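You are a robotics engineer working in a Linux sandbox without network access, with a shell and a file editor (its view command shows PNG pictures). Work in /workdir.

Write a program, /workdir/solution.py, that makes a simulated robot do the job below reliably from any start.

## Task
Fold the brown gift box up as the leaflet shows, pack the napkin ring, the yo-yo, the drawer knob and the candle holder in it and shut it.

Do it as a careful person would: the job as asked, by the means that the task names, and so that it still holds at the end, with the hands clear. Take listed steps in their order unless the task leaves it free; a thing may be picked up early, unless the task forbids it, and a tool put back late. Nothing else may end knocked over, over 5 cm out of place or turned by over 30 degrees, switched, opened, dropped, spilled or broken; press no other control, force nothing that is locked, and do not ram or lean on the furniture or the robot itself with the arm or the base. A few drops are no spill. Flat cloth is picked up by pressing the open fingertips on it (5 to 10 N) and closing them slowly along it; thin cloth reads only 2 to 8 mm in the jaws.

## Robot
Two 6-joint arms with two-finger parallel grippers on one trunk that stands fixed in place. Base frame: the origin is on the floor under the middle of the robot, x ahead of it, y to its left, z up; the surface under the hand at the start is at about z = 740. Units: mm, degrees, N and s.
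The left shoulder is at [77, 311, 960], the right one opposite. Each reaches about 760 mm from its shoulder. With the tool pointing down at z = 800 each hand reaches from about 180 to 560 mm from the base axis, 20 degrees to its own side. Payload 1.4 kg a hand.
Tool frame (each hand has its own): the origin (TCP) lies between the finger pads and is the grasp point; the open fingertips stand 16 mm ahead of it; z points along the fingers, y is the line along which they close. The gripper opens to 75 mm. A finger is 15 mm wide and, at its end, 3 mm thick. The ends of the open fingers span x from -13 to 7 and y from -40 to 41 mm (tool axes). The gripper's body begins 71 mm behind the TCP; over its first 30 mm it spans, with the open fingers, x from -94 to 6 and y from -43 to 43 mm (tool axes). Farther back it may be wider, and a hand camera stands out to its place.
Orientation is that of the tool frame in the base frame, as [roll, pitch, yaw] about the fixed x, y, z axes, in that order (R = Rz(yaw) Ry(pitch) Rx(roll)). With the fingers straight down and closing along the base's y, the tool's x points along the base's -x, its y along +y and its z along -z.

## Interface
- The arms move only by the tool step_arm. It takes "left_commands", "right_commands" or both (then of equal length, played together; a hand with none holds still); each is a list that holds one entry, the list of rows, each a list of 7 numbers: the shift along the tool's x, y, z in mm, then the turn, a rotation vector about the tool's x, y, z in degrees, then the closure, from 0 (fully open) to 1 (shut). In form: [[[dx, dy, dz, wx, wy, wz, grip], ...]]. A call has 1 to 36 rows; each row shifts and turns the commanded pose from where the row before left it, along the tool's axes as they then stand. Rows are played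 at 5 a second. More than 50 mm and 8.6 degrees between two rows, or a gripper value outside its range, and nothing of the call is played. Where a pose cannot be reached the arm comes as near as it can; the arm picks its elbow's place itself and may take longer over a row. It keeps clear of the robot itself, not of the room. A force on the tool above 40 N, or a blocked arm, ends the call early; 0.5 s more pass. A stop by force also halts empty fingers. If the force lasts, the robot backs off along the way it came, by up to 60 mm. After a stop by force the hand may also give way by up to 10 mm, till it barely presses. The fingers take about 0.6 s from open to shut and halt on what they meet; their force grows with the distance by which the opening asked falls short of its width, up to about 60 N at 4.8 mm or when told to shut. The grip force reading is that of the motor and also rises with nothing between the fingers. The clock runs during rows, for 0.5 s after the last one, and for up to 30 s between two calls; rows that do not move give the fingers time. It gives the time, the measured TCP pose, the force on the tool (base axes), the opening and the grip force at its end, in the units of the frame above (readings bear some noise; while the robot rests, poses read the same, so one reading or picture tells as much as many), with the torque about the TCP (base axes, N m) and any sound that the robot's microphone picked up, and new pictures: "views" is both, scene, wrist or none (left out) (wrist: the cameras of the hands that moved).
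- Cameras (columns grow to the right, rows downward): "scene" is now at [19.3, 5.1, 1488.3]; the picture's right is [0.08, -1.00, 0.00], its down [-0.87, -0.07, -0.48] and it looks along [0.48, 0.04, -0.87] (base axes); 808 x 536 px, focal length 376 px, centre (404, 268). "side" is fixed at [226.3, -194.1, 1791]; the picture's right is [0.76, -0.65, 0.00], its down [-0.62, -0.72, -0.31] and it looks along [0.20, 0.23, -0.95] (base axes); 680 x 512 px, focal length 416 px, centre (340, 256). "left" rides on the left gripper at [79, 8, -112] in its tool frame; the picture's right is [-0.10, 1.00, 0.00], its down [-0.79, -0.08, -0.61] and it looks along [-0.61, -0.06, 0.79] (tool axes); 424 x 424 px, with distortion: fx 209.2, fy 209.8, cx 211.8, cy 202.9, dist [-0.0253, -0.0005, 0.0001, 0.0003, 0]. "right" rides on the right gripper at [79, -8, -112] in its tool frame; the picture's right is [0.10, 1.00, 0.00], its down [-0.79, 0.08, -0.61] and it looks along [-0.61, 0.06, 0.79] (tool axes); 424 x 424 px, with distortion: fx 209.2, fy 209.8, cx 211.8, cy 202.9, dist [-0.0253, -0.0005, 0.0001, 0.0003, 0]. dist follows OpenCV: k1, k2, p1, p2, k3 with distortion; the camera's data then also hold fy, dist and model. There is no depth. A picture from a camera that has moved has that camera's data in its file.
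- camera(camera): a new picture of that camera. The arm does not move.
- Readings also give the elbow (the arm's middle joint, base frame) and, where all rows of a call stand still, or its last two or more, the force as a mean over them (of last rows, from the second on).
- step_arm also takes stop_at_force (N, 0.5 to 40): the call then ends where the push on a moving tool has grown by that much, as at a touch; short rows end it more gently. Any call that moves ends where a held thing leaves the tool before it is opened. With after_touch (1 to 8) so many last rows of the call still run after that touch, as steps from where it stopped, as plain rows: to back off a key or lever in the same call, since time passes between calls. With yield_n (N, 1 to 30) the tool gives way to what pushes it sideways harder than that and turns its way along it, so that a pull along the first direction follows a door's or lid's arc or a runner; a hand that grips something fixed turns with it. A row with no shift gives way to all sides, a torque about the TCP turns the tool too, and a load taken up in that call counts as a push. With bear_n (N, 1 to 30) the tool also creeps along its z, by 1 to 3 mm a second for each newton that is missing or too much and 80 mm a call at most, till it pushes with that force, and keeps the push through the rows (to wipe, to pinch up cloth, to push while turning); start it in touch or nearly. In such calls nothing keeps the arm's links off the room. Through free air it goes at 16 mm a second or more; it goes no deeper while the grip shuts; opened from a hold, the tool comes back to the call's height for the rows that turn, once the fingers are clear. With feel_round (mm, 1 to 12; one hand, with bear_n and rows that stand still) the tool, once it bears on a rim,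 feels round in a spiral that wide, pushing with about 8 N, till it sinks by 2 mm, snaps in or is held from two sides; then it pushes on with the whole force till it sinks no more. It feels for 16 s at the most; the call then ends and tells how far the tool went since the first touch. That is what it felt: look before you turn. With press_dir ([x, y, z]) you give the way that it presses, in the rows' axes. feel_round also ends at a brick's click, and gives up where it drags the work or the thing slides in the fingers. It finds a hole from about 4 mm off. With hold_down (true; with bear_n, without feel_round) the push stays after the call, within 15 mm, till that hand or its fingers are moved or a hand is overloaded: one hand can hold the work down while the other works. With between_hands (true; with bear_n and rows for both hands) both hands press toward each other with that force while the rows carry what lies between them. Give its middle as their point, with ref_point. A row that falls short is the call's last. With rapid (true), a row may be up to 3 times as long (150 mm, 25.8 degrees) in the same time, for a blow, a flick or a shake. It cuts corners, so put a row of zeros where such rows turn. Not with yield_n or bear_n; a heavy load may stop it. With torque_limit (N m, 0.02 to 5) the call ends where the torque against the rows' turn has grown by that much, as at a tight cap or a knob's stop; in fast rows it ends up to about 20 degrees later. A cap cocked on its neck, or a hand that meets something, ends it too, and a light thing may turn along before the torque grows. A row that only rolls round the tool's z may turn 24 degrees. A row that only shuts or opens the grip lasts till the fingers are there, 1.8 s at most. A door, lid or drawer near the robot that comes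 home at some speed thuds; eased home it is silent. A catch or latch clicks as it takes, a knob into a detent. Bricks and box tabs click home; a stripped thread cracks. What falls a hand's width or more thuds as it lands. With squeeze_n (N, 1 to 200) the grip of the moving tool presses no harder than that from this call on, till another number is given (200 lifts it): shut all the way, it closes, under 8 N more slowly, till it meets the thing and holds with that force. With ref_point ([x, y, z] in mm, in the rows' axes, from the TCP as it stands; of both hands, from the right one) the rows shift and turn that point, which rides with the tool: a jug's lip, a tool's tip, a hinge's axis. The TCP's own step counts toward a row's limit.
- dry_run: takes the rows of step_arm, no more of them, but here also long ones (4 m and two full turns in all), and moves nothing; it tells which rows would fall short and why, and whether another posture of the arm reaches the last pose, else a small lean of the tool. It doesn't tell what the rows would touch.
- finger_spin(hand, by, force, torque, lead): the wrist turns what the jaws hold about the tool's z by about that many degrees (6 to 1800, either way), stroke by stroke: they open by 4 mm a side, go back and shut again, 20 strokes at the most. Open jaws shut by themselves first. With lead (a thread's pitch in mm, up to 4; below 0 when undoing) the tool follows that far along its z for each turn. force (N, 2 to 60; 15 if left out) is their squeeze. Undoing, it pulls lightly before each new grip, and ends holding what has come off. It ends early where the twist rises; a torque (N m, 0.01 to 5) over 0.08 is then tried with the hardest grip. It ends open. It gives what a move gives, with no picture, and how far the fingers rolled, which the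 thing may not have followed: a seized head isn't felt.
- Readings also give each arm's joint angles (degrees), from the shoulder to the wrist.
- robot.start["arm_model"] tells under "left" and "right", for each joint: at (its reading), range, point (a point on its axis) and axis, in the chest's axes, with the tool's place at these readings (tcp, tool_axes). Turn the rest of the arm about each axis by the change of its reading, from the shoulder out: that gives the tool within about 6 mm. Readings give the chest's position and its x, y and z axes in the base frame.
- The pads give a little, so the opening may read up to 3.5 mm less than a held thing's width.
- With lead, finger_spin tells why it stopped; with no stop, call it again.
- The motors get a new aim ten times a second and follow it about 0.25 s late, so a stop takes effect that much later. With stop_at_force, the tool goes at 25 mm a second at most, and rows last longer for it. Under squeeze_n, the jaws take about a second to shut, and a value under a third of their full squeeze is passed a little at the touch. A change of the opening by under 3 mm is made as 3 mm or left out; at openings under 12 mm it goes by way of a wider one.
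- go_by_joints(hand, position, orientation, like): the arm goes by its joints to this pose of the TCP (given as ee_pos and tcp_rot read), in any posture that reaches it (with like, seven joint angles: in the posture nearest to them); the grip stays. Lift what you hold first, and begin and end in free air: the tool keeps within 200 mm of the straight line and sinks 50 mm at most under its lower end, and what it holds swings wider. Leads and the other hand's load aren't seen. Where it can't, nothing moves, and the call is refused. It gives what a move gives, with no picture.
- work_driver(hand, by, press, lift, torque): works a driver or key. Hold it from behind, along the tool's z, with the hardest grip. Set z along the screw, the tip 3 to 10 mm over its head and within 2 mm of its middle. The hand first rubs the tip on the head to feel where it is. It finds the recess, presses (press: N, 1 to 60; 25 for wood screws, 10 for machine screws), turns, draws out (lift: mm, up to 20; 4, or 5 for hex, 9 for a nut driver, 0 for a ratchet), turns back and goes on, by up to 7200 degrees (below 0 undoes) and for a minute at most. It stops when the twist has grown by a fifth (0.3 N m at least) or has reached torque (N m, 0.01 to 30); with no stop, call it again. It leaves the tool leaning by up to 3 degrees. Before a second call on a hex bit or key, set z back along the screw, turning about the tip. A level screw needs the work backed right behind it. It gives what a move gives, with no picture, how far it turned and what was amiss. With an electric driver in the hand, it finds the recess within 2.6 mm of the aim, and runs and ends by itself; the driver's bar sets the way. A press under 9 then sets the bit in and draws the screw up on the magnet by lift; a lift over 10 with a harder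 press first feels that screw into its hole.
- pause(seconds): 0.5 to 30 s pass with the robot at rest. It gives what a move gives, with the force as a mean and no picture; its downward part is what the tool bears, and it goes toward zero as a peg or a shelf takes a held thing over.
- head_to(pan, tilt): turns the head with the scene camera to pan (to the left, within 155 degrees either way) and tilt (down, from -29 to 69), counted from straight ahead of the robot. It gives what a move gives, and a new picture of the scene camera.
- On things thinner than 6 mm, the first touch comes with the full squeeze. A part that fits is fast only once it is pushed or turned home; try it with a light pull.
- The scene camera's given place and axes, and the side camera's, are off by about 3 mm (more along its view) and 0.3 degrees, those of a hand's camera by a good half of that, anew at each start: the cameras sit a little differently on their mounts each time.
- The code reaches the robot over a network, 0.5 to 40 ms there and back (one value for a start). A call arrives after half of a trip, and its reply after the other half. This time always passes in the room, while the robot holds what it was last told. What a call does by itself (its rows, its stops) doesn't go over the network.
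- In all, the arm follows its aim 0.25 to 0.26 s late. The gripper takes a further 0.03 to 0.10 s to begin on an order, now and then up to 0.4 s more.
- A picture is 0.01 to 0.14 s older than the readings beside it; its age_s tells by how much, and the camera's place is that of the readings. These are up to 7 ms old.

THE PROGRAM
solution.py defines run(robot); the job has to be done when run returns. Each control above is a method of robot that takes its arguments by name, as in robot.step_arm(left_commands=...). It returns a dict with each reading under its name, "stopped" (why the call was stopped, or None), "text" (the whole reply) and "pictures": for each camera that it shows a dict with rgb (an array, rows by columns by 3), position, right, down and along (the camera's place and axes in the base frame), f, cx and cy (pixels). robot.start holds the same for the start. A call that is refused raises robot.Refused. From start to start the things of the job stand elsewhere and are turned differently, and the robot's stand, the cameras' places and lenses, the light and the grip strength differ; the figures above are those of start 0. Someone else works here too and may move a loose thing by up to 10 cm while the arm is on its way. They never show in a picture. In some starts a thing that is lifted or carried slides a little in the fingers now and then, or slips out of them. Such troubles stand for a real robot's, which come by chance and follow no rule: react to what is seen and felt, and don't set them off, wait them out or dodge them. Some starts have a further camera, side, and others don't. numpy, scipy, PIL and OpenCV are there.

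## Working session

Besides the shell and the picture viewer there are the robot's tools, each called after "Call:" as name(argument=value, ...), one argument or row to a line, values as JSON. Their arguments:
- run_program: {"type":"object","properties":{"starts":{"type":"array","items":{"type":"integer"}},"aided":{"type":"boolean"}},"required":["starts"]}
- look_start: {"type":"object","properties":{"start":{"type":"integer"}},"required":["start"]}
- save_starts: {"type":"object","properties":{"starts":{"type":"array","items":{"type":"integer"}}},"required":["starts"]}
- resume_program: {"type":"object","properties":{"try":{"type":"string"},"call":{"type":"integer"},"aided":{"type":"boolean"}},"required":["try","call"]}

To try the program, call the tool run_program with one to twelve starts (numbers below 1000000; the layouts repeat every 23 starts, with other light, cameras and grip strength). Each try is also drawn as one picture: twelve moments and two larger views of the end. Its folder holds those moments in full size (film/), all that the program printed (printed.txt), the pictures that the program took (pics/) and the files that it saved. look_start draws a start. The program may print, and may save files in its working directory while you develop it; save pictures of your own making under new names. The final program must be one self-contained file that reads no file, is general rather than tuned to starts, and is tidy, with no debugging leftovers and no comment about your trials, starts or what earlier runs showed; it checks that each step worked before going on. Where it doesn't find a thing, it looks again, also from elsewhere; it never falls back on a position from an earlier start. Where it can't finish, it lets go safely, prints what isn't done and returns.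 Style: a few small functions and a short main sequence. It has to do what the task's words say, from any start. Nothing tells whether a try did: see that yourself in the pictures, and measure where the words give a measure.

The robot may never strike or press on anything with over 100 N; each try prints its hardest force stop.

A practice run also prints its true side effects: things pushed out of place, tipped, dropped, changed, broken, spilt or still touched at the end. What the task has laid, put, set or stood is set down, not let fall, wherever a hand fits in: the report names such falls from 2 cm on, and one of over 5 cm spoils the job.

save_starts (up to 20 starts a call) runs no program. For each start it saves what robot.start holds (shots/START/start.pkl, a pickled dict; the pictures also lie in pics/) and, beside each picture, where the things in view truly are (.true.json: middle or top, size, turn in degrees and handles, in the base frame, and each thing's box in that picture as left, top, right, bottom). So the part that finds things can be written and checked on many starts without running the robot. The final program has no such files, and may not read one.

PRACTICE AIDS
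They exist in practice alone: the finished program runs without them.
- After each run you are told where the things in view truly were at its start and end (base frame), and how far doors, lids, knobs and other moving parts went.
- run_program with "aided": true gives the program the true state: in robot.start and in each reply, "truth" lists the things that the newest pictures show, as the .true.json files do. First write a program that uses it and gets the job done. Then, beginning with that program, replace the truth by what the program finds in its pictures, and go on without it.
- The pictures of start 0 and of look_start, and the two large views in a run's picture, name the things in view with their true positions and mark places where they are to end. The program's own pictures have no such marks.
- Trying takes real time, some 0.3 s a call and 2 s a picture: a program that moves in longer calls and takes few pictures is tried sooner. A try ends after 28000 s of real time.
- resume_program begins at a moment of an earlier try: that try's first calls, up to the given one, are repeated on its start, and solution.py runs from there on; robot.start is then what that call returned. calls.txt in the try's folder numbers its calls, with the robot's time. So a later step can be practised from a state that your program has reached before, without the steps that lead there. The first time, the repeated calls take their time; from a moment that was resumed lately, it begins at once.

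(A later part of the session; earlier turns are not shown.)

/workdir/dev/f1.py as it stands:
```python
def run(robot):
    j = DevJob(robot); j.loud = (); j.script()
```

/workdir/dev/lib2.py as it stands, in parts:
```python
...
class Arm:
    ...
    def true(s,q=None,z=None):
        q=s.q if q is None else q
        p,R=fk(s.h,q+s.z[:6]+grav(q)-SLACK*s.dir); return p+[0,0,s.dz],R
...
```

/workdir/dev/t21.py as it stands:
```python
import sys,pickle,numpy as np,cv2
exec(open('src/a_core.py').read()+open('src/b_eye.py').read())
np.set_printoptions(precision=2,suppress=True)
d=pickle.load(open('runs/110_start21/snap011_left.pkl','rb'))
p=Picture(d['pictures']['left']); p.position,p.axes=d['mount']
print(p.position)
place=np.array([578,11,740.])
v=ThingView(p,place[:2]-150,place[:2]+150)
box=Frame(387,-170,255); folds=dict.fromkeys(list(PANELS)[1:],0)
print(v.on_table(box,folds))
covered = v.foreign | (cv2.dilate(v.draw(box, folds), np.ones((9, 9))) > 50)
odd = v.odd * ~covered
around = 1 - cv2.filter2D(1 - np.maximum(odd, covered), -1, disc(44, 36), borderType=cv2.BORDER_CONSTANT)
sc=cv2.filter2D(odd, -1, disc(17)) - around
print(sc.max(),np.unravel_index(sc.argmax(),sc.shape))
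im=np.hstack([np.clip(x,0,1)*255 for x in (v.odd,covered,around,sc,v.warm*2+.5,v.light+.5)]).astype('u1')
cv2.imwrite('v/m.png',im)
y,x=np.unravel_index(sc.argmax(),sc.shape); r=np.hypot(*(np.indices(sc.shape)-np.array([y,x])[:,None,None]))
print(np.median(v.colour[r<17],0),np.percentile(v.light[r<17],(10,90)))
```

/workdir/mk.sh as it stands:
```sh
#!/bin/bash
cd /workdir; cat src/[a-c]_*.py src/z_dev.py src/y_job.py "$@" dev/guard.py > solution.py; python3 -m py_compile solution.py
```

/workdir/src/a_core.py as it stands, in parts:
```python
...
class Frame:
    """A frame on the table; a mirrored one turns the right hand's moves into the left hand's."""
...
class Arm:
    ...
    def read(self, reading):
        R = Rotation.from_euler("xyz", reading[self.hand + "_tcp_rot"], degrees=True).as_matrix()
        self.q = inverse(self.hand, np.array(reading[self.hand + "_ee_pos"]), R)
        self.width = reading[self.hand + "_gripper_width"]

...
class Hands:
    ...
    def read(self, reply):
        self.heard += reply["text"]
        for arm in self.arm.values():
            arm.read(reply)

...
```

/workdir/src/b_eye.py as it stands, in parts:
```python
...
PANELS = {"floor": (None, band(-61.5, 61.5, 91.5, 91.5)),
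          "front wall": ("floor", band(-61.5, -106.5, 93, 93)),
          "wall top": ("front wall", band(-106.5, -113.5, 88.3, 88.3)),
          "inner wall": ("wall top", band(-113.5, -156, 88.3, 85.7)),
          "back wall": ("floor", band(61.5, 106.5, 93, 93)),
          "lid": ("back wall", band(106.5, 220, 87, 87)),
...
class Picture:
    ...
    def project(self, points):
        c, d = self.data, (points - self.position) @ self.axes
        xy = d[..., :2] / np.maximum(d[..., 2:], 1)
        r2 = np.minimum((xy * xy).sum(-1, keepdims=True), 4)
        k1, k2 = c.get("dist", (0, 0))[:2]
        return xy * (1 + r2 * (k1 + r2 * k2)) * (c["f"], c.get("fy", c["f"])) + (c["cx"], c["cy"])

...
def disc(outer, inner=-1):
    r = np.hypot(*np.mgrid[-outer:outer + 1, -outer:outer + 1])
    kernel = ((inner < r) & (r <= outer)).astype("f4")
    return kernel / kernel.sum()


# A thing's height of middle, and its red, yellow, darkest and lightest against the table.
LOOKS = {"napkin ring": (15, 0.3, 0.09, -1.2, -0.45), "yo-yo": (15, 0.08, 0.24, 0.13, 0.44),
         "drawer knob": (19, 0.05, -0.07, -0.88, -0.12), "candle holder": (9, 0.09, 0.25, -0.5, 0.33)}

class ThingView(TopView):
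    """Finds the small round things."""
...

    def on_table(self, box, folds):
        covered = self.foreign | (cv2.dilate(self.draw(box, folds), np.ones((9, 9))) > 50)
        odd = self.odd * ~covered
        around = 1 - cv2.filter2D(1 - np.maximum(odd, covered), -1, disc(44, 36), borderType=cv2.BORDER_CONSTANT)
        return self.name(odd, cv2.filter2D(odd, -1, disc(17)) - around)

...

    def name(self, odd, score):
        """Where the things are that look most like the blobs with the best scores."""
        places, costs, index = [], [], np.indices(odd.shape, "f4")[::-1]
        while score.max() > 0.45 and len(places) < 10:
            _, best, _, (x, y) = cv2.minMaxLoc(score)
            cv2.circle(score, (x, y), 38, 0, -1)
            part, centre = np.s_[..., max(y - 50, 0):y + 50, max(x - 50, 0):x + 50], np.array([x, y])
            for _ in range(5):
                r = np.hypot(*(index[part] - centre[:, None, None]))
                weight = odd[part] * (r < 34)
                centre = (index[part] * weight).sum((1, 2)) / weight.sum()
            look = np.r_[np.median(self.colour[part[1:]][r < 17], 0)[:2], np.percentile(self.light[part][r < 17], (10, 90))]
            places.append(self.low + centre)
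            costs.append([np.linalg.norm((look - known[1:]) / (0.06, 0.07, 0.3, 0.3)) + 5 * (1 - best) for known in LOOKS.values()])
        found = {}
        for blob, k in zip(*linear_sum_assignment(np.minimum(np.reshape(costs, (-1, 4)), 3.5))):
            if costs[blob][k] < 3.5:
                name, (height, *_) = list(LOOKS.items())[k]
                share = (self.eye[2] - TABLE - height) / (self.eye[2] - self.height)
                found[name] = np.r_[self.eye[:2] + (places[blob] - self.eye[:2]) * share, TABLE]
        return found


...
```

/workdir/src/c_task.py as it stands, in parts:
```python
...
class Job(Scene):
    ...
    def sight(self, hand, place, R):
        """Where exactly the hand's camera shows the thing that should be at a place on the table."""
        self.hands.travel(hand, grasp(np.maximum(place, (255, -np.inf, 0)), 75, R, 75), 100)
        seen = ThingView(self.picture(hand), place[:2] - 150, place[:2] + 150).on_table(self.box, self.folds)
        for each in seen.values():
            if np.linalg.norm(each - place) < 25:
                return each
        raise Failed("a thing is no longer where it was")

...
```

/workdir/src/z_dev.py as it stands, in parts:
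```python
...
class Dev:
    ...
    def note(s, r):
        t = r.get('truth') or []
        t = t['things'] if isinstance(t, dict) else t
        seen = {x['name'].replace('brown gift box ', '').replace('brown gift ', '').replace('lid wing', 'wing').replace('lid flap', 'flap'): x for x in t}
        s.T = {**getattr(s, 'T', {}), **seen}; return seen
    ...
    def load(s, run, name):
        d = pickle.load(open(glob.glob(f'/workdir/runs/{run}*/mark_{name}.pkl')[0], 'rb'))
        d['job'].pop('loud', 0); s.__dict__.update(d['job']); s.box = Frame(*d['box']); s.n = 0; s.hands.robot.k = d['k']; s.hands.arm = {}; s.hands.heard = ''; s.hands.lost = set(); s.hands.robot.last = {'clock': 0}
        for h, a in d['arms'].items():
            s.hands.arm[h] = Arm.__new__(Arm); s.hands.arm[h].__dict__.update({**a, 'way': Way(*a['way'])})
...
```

View /workdir/v/m.png

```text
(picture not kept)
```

```bash
cd /workdir; ls shots | tr '\n' ' '; ls runs | tail -30 | tr '\n' ' '; nproc; cat > dev/t22.py <<'E'
import sys,pickle,glob,re,numpy as np,cv2
from multiprocessing import Pool
exec(open('src/a_core.py').read()+open('src/b_eye.py').read())
np.set_printoptions(precision=2,suppress=True,linewidth=200)
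def one(f):
    cv2.setNumThreads(1)
    d=pickle.load(open(f,'rb')); cam=f.split('_')[-1][:-4]
    if 'mount' not in d or not d.get('truth'): return []
    t=d['truth']; t=t['things'] if isinstance(t,dict) else t
    p=Picture(d['pictures'][cam]); p.position,p.axes=d['mount']; out=[]
    b=[x for x in t if x['name']=='brown gift box']
    v=None
    for x in t:
        if x['name'] in LOOKS:
            c=np.array(x['centre'][:2],float)
            if b and np.linalg.norm(c-b[0]['centre'][:2])<110: continue
            if cam!='scene':
                if np.linalg.norm(c-p.position[:2])>150: continue
                uv=p.project(np.r_[c,754.])
                if not(100<uv[0]<324 and 40<uv[1]<190): continue
                v=ThingView(p,c-150,c+150)
            elif v is None: v=ThingView(p)
            r=np.hypot(*(np.indices(v.light.shape)[::-1]-(c-v.low)[:,None,None]))
            if not (r<17).any() or v.grey[r<17].mean()>.7 and x['name']!='drawer knob': continue
            out.append((x['name'],cam=='scene',f,np.r_[np.median(v.colour[r<17],0)[:2],np.percentile(v.light[r<17],(10,90))],c))
    return out
fs=[]
for r in sorted(glob.glob('runs/*')):
    if int(r[5:8])>=90:
        s=sorted(glob.glob(r+'/snap*_scene.pkl')); fs+=s[::6]+glob.glob(r+'/snap*_left.pkl')+glob.glob(r+'/snap*_right.pkl')
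print(len(fs))
res=[x for o in Pool().map(one,fs) for x in o]
pickle.dump(res,open('/tmp/looks.pkl','wb'))
for n in LOOKS:
    for sc in (1,0):
        a=np.array([x[3] for x in res if x[0]==n and x[1]==sc])
        cost=np.linalg.norm((a-LOOKS[n][1:])/(0.06,0.07,0.3,0.3),axis=1)
        print(n,'scene' if sc else 'wrist',len(a),*np.percentile(a,(2,50,98),axis=0),np.percentile(cost,(50,90,98,100)))
E
timeout 550 python3 dev/t22.py 2>&1 | grep -v Warn | tail -20
```

```text
0 1 10 11 12 13 14 15 16 17 18 19 2 20 21 22 3 4 5 6 7 8 9 093_start13 094_start13 095_start10 095_start11 095_start12 095_start8 096_start12 096_start13 096_start14 096_start15 097_start13 098_start13 099_start13 100_start14 101_start14 102_start16 102_start17 102_start18 102_start19 103_start18 104_start18 105_start18 106_start16 107_start18 108_start18 109_start18 110_start18 110_start20 110_start21 110_start22 2
737
napkin ring scene 92 [ 0.12  0.06 -1.44 -0.56] [ 0.32  0.1  -1.26 -0.43] [ 0.39  0.18 -0.69 -0.29] [0.81 3.38 3.48 3.59]
napkin ring wrist 47 [ 0.08  0.04 -1.51 -0.56] [ 0.28  0.11 -1.2  -0.41] [ 0.49  0.29 -0.91 -0.22] [1.51 4.19 4.46 4.52]
yo-yo scene 94 [ 0.08  0.21 -0.1   0.29] [0.08 0.25 0.14 0.4 ] [0.1  0.27 0.19 0.49] [0.42 0.74 0.94 0.96]
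yo-yo wrist 30 [ 0.07  0.19 -0.11  0.26] [ 0.08  0.23 -0.    0.37] [0.09 0.26 0.31 0.64] [0.7  0.96 1.18 1.2 ]
drawer knob scene 98 [ 0.02 -0.09 -1.02 -0.41] [ 0.04 -0.07 -0.88 -0.16] [ 0.06 -0.05 -0.73 -0.05] [0.46 0.79 1.1  2.83]
drawer knob wrist 35 [ 0.   -0.08 -1.09 -0.31] [ 0.05 -0.05 -0.92 -0.08] [ 0.08 -0.01 -0.72  0.  ] [0.52 1.1  1.18 1.21]
candle holder scene 99 [ 0.08  0.24 -0.68  0.22] [ 0.1   0.26 -0.55  0.28] [ 0.12  0.28 -0.39  0.38] [0.41 0.73 0.91 1.07]
candle holder wrist 32 [ 0.07  0.2  -1.11  0.26] [ 0.1   0.26 -0.61  0.31] [ 0.11  0.28 -0.46  0.42] [0.52 0.86 2.16 2.22]
```

```bash
cd /workdir; python3 - <<'E'
s=open('dev/t22.py').read()
s=s.replace("np.r_[np.median(v.colour[r<17],0)[:2],np.percentile(v.light[r<17],(10,90))]","np.r_[np.percentile(v.colour[r<17][:,0],(50,85)),np.percentile(v.colour[r<17][:,1],(15,50,85)),np.percentile((v.colour[r<17]@(1,-1,0)),(50,85)),np.percentile(v.light[r<17],(10,90))]")
s=s.replace("        cost=np.linalg.norm((a-LOOKS[n][1:])/(0.06,0.07,0.3,0.3),axis=1)\n","").replace("*np.percentile(a,(2,50,98),axis=0),np.percentile(cost,(50,90,98,100)))","'\\n',np.percentile(a,(1,50,99),axis=0))")
open('dev/t22.py','w').write(s)
E
timeout 550 python3 dev/t22.py 2>&1 | grep -v Warn | tail -40
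```

```text
737
napkin ring scene 92 
 [[ 0.12  0.34  0.01  0.05  0.14  0.06  0.18 -1.45 -0.56]
 [ 0.32  0.47  0.03  0.1   0.25  0.19  0.25 -1.26 -0.43]
 [ 0.39  0.52  0.07  0.19  0.33  0.22  0.29 -0.68 -0.28]]
napkin ring wrist 47 
 [[ 0.08  0.3   0.01  0.04  0.1   0.03  0.2  -1.52 -0.58]
 [ 0.28  0.44  0.02  0.11  0.22  0.14  0.26 -1.2  -0.41]
 [ 0.5   0.54  0.09  0.29  0.35  0.25  0.3  -0.9  -0.13]]
yo-yo scene 94 
 [[ 0.07  0.1   0.14  0.21  0.26 -0.18 -0.16 -0.1   0.29]
 [ 0.08  0.1   0.19  0.25  0.29 -0.16 -0.13  0.14  0.4 ]
 [ 0.1   0.12  0.22  0.28  0.32 -0.12 -0.07  0.21  0.51]]
yo-yo wrist 30 
 [[ 0.06  0.09  0.12  0.18  0.23 -0.17 -0.15 -0.13  0.26]
 [ 0.08  0.11  0.19  0.23  0.29 -0.16 -0.12 -0.    0.37]
 [ 0.09  0.12  0.22  0.26  0.31 -0.11 -0.07  0.31  0.65]]
drawer knob scene 98 
 [[-0.07  0.04 -0.18 -0.16 -0.09  0.08  0.12 -1.03 -0.51]
 [ 0.04  0.08 -0.11 -0.07 -0.02  0.1   0.14 -0.88 -0.16]
 [ 0.06  0.1  -0.1  -0.05  0.01  0.13  0.17 -0.71 -0.04]]
drawer knob wrist 35 
 [[ 0.    0.08 -0.15 -0.08 -0.04  0.07  0.13 -1.12 -0.32]
 [ 0.05  0.12 -0.12 -0.05 -0.    0.12  0.16 -0.92 -0.08]
 [ 0.08  0.18 -0.06 -0.01  0.02  0.14  0.19 -0.67  0.02]]
candle holder scene 99 
 [[ 0.08  0.12  0.16  0.23  0.31 -0.18 -0.13 -0.69  0.21]
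 [ 0.1   0.15  0.18  0.26  0.37 -0.16 -0.12 -0.55  0.28]
 [ 0.12  0.18  0.21  0.29  0.46 -0.15 -0.1  -0.35  0.4 ]]
candle holder wrist 32 
 [[ 0.07  0.11  0.09  0.2   0.27 -0.17 -0.14 -1.12  0.26]
 [ 0.1   0.14  0.19  0.26  0.33 -0.16 -0.12 -0.61  0.31]
 [ 0.11  0.17  0.21  0.28  0.39 -0.11 -0.04 -0.46  0.42]]
```

```bash
cd /workdir; cp src/b_eye.py /tmp/b_old.py; python3 - <<'E'
s=open('src/b_eye.py').read()
s=s.replace('''# A thing's height of middle, and its red, yellow, darkest and lightest against the table.
LOOKS = {"napkin ring": (15, 0.3, 0.09, -1.2, -0.45), "yo-yo": (15, 0.08, 0.24, 0.13, 0.44),
         "drawer knob": (19, 0.05, -0.07, -0.88, -0.12), "candle holder": (9, 0.09, 0.25, -0.5, 0.33)}''','''# A thing's height of middle; how its reddest, least yellow, darkest and lightest parts look against the table.
LOOKS = {"napkin ring": (15, 0.25, 0.03, -1.2, -0.43), "yo-yo": (15, -0.13, 0.19, 0.12, 0.42),
         "drawer knob": (19, 0.15, -0.11, -0.88, -0.13), "candle holder": (9, -0.12, 0.18, -0.53, 0.31)}''')
s=s.replace('''    def on_table(self, box, folds):''','''    def on_table(self, box, folds, tolerance=3.5):''')
s=s.replace('''disc(17)) - around)''','''disc(17)) - around, tolerance)''')
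s=s.replace('''    def name(self, odd, score):''','''    def name(self, odd, score, tolerance):''')
s=s.replace('''            look = np.r_[np.median(self.colour[part[1:]][r < 17], 0)[:2], np.percentile(self.light[part][r < 17], (10, 90))]
''','''            red, yellow, _ = self.colour[part[1:]][r < 17].T
            look = np.r_[np.percentile(red - yellow, 85), np.percentile(yellow, 15), np.percentile(self.light[part][r < 17], (10, 90))]
''')
s=s.replace("/ (0.06, 0.07, 0.3, 0.3))","/ (0.06, 0.06, 0.3, 0.3))")
s=s.replace("(-1, 4)), 3.5))):\n            if costs[blob][k] < 3.5:","(-1, 4)), tolerance))):\n            if costs[blob][k] < tolerance:")
open('src/b_eye.py','w').write(s)
s=open('src/c_task.py').read()
s=s.replace("place[:2] + 150).on_table(self.box, self.folds)","place[:2] + 150).on_table(self.box, self.folds, 6)")
open('src/c_task.py','w').write(s)
E
cat > dev/t23.py <<'E'
import sys,pickle,glob,re,numpy as np,cv2
from multiprocessing import Pool
src=open('src/a_core.py').read()+open(sys.argv[1]).read()
src=src.replace("                name, (height, *_) =","                self.cost = {**getattr(self,'cost',{}), list(LOOKS)[k]: costs[blob][k]}\n                name, (height, *_) =")
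exec(src)
np.set_printoptions(precision=2,suppress=True,linewidth=200)
def one(f):
    cv2.setNumThreads(1)
    d=pickle.load(open(f,'rb'))
    if f.startswith('shots'):
        t=__import__('json').load(open(glob.glob(f[:-9]+'**/*scene*.true.json',recursive=True)[0]))
    else: t=d.get('truth')
    if not t: return []
    t=t['things'] if isinstance(t,dict) else t
    T={x['name'].replace('brown gift box ', '').replace('brown gift ', '').replace('lid wing', 'wing').replace('lid flap', 'flap'): x for x in t}
    if 'box' not in T: return []
    p=Picture(d['pictures']['scene']); b=T['box']; box=Frame(*b['centre'][:2],b['yaw'])
    folds={n:round(T.get(n,{}).get('now',0)) for n in list(PANELS)[1:]}
    v=ThingView(p); seen=v.on_table(box,folds); out=[]
    for n in LOOKS:
        c=np.array(T[n]['centre'][:2],float) if n in T else None
        inbox=c is not None and np.linalg.norm(c-box.origin[:2])<110
        if n in seen:
            e=np.linalg.norm(seen[n][:2]-c) if c is not None else 999
            out.append((n,'ok' if e<20 else 'wrong',f,v.cost[n],seen[n][:2],c))
        elif c is not None and not inbox: out.append((n,'miss',f,0,None,c))
    return out
fs=glob.glob('shots/*/start.pkl')
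for r in sorted(glob.glob('runs/*')):
    if int(r[5:8])>=90: fs+=sorted(glob.glob(r+'/snap*_scene.pkl'))[::3]
res=[x for o in Pool().map(one,fs) for x in o]
for n in LOOKS:
    ok=[x[3] for x in res if x[:2]==(n,'ok')]
    print(n,len(ok),np.percentile(ok,(50,90,98,100)),'miss',sum(x[:2]==(n,'miss') for x in res))
for x in res:
    if x[1]!='ok' or x[3]>2.6: print(*x[:3],round(x[3],1),*x[4:])
E
timeout 280 python3 dev/t23.py /tmp/b_old.py 2>&1 | tail -30; echo; timeout 280 python3 dev/t23.py src/b_eye.py 2>&1 | tail -30
```

```text
drawer knob miss runs/095_start12/snap000_scene.pkl 0 None [ 192. -165.]
drawer knob miss runs/095_start12/snap012_scene.pkl 0 None [ 192. -165.]
drawer knob miss runs/096_start12/snap000_scene.pkl 0 None [ 192. -165.]
drawer knob miss runs/096_start12/snap012_scene.pkl 0 None [ 192. -165.]
napkin ring miss runs/102_start18/snap000_scene.pkl 0 None [210.  73.]
napkin ring miss runs/102_start18/snap012_scene.pkl 0 None [210.  73.]
yo-yo ok runs/102_start18/snap012_scene.pkl 2.7 [401.89 189.23] [400. 191.]
napkin ring miss runs/102_start18/snap018_scene.pkl 0 None [210.  73.]
napkin ring miss runs/102_start18/snap029_scene.pkl 0 None [210.  73.]
napkin ring miss runs/102_start18/snap032_scene.pkl 0 None [210.  73.]
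napkin ring miss runs/102_start18/snap035_scene.pkl 0 None [210.  73.]
napkin ring miss runs/102_start18/snap038_scene.pkl 0 None [210.  73.]
napkin ring miss runs/102_start18/snap041_scene.pkl 0 None [210.  73.]
napkin ring miss runs/102_start18/snap044_scene.pkl 0 None [210.  73.]
napkin ring miss runs/102_start18/snap048_scene.pkl 0 None [210.  73.]
yo-yo miss runs/102_start18/snap048_scene.pkl 0 None [426. 279.]
candle holder ok runs/102_start18/snap048_scene.pkl 2.7 [349.48 291.2 ] [345. 280.]
napkin ring miss runs/107_start18/snap006_scene.pkl 0 None [210.  73.]
napkin ring miss runs/108_start18/snap006_scene.pkl 0 None [210.  73.]
napkin ring miss runs/109_start18/snap023_scene.pkl 0 None [210.  73.]
napkin ring miss runs/110_start18/snap000_scene.pkl 0 None [210.  73.]
napkin ring miss runs/110_start18/snap012_scene.pkl 0 None [210.  73.]
yo-yo ok runs/110_start18/snap012_scene.pkl 2.7 [401.94 188.59] [400. 191.]
napkin ring miss runs/110_start18/snap018_scene.pkl 0 None [210.  73.]
napkin ring miss runs/110_start18/snap029_scene.pkl 0 None [210.  73.]
napkin ring miss runs/110_start18/snap032_scene.pkl 0 None [210.  73.]
napkin ring miss runs/110_start18/snap035_scene.pkl 0 None [210.  73.]
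napkin ring miss runs/110_start18/snap038_scene.pkl 0 None [210.  73.]
napkin ring miss runs/110_start18/snap041_scene.pkl 0 None [210.  73.]
napkin ring miss runs/110_start18/snap044_scene.pkl 0 None [210.  73.]

drawer knob ok shots/18/start.pkl 2.9 [ 362.5  -363.62] [ 363. -372.]
napkin ring ok shots/15/start.pkl 3.3 [463.02 213.71] [460. 213.]
drawer knob miss shots/12/start.pkl 0 None [ 192. -165.]
yo-yo miss shots/16/start.pkl 0 None [466. 410.]
drawer knob miss shots/16/start.pkl 0 None [ 401. -128.]
yo-yo miss shots/4/start.pkl 0 None [441. 161.]
candle holder miss shots/4/start.pkl 0 None [ 534. -308.]
drawer knob miss runs/095_start12/snap000_scene.pkl 0 None [ 192. -165.]
drawer knob miss runs/095_start12/snap012_scene.pkl 0 None [ 192. -165.]
drawer knob miss runs/096_start12/snap000_scene.pkl 0 None [ 192. -165.]
drawer knob miss runs/096_start12/snap012_scene.pkl 0 None [ 192. -165.]
napkin ring ok runs/102_start18/snap012_scene.pkl 2.6 [207.94  78.58] [210.  73.]
yo-yo ok runs/102_start18/snap012_scene.pkl 3.2 [401.89 189.23] [400. 191.]
napkin ring ok runs/102_start18/snap029_scene.pkl 2.7 [207.85  78.55] [210.  73.]
napkin ring ok runs/102_start18/snap032_scene.pkl 2.8 [207.78  78.65] [210.  73.]
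napkin ring ok runs/102_start18/snap038_scene.pkl 2.8 [207.96  78.53] [210.  73.]
napkin ring ok runs/102_start18/snap041_scene.pkl 2.8 [207.91  78.46] [210.  73.]
napkin ring miss runs/102_start18/snap044_scene.pkl 0 None [210.  73.]
napkin ring ok runs/102_start18/snap048_scene.pkl 3.2 [208.33  78.38] [210.  73.]
yo-yo miss runs/102_start18/snap048_scene.pkl 0 None [426. 279.]
napkin ring ok runs/107_start18/snap006_scene.pkl 2.7 [207.79  78.53] [210.  73.]
napkin ring ok runs/108_start18/snap006_scene.pkl 2.8 [207.95  78.52] [210.  73.]
napkin ring ok runs/109_start18/snap023_scene.pkl 3.5 [207.9   78.61] [210.  73.]
napkin ring ok runs/110_start18/snap000_scene.pkl 2.7 [208.1   78.16] [210.  73.]
napkin ring ok runs/110_start18/snap012_scene.pkl 2.7 [207.98  78.2 ] [210.  73.]
yo-yo ok runs/110_start18/snap012_scene.pkl 3.1 [401.94 188.59] [400. 191.]
napkin ring ok runs/110_start18/snap018_scene.pkl 2.7 [207.97  78.01] [210.  73.]
napkin ring ok runs/110_start18/snap029_scene.pkl 2.8 [207.88  78.22] [210.  73.]
napkin ring ok runs/110_start18/snap041_scene.pkl 2.6 [208.12  78.07] [210.  73.]
napkin ring miss runs/110_start18/snap044_scene.pkl 0 None [210.  73.]
```

```bash
cd /workdir; timeout 280 python3 dev/t23.py src/b_eye.py 2>&1 | grep -v "start18" | head -16; python3 dev/t21.py | head -2; ./mk.sh dev/f1.py
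```

```text
napkin ring 182 [0.59 2.56 2.82 3.47] miss 7
yo-yo 186 [0.33 1.83 2.39 3.24] miss 7
drawer knob 188 [0.59 0.88 1.23 2.87] miss 11
candle holder 201 [0.38 0.64 0.84 3.29] miss 4
napkin ring miss shots/3/start.pkl 0 None [543. 216.]
drawer knob miss shots/3/start.pkl 0 None [ 587. -268.]
drawer knob miss shots/5/start.pkl 0 None [ 444. -117.]
yo-yo miss shots/17/start.pkl 0 None [501. 291.]
napkin ring miss shots/21/start.pkl 0 None [578.  11.]
candle holder miss shots/21/start.pkl 0 None [ 575. -422.]
napkin ring miss shots/11/start.pkl 0 None [501. 224.]
napkin ring ok shots/6/start.pkl 2.8 [430.76 197.84] [436. 200.]
drawer knob miss shots/6/start.pkl 0 None [ 434. -240.]
yo-yo miss shots/19/start.pkl 0 None [467. 254.]
yo-yo miss shots/7/start.pkl 0 None [488. 110.]
drawer knob miss shots/7/start.pkl 0 None [ 591. -323.]
[471.08  78.62 874.38]
{'napkin ring': array([574.06,  17.88, 740.  ])}
```

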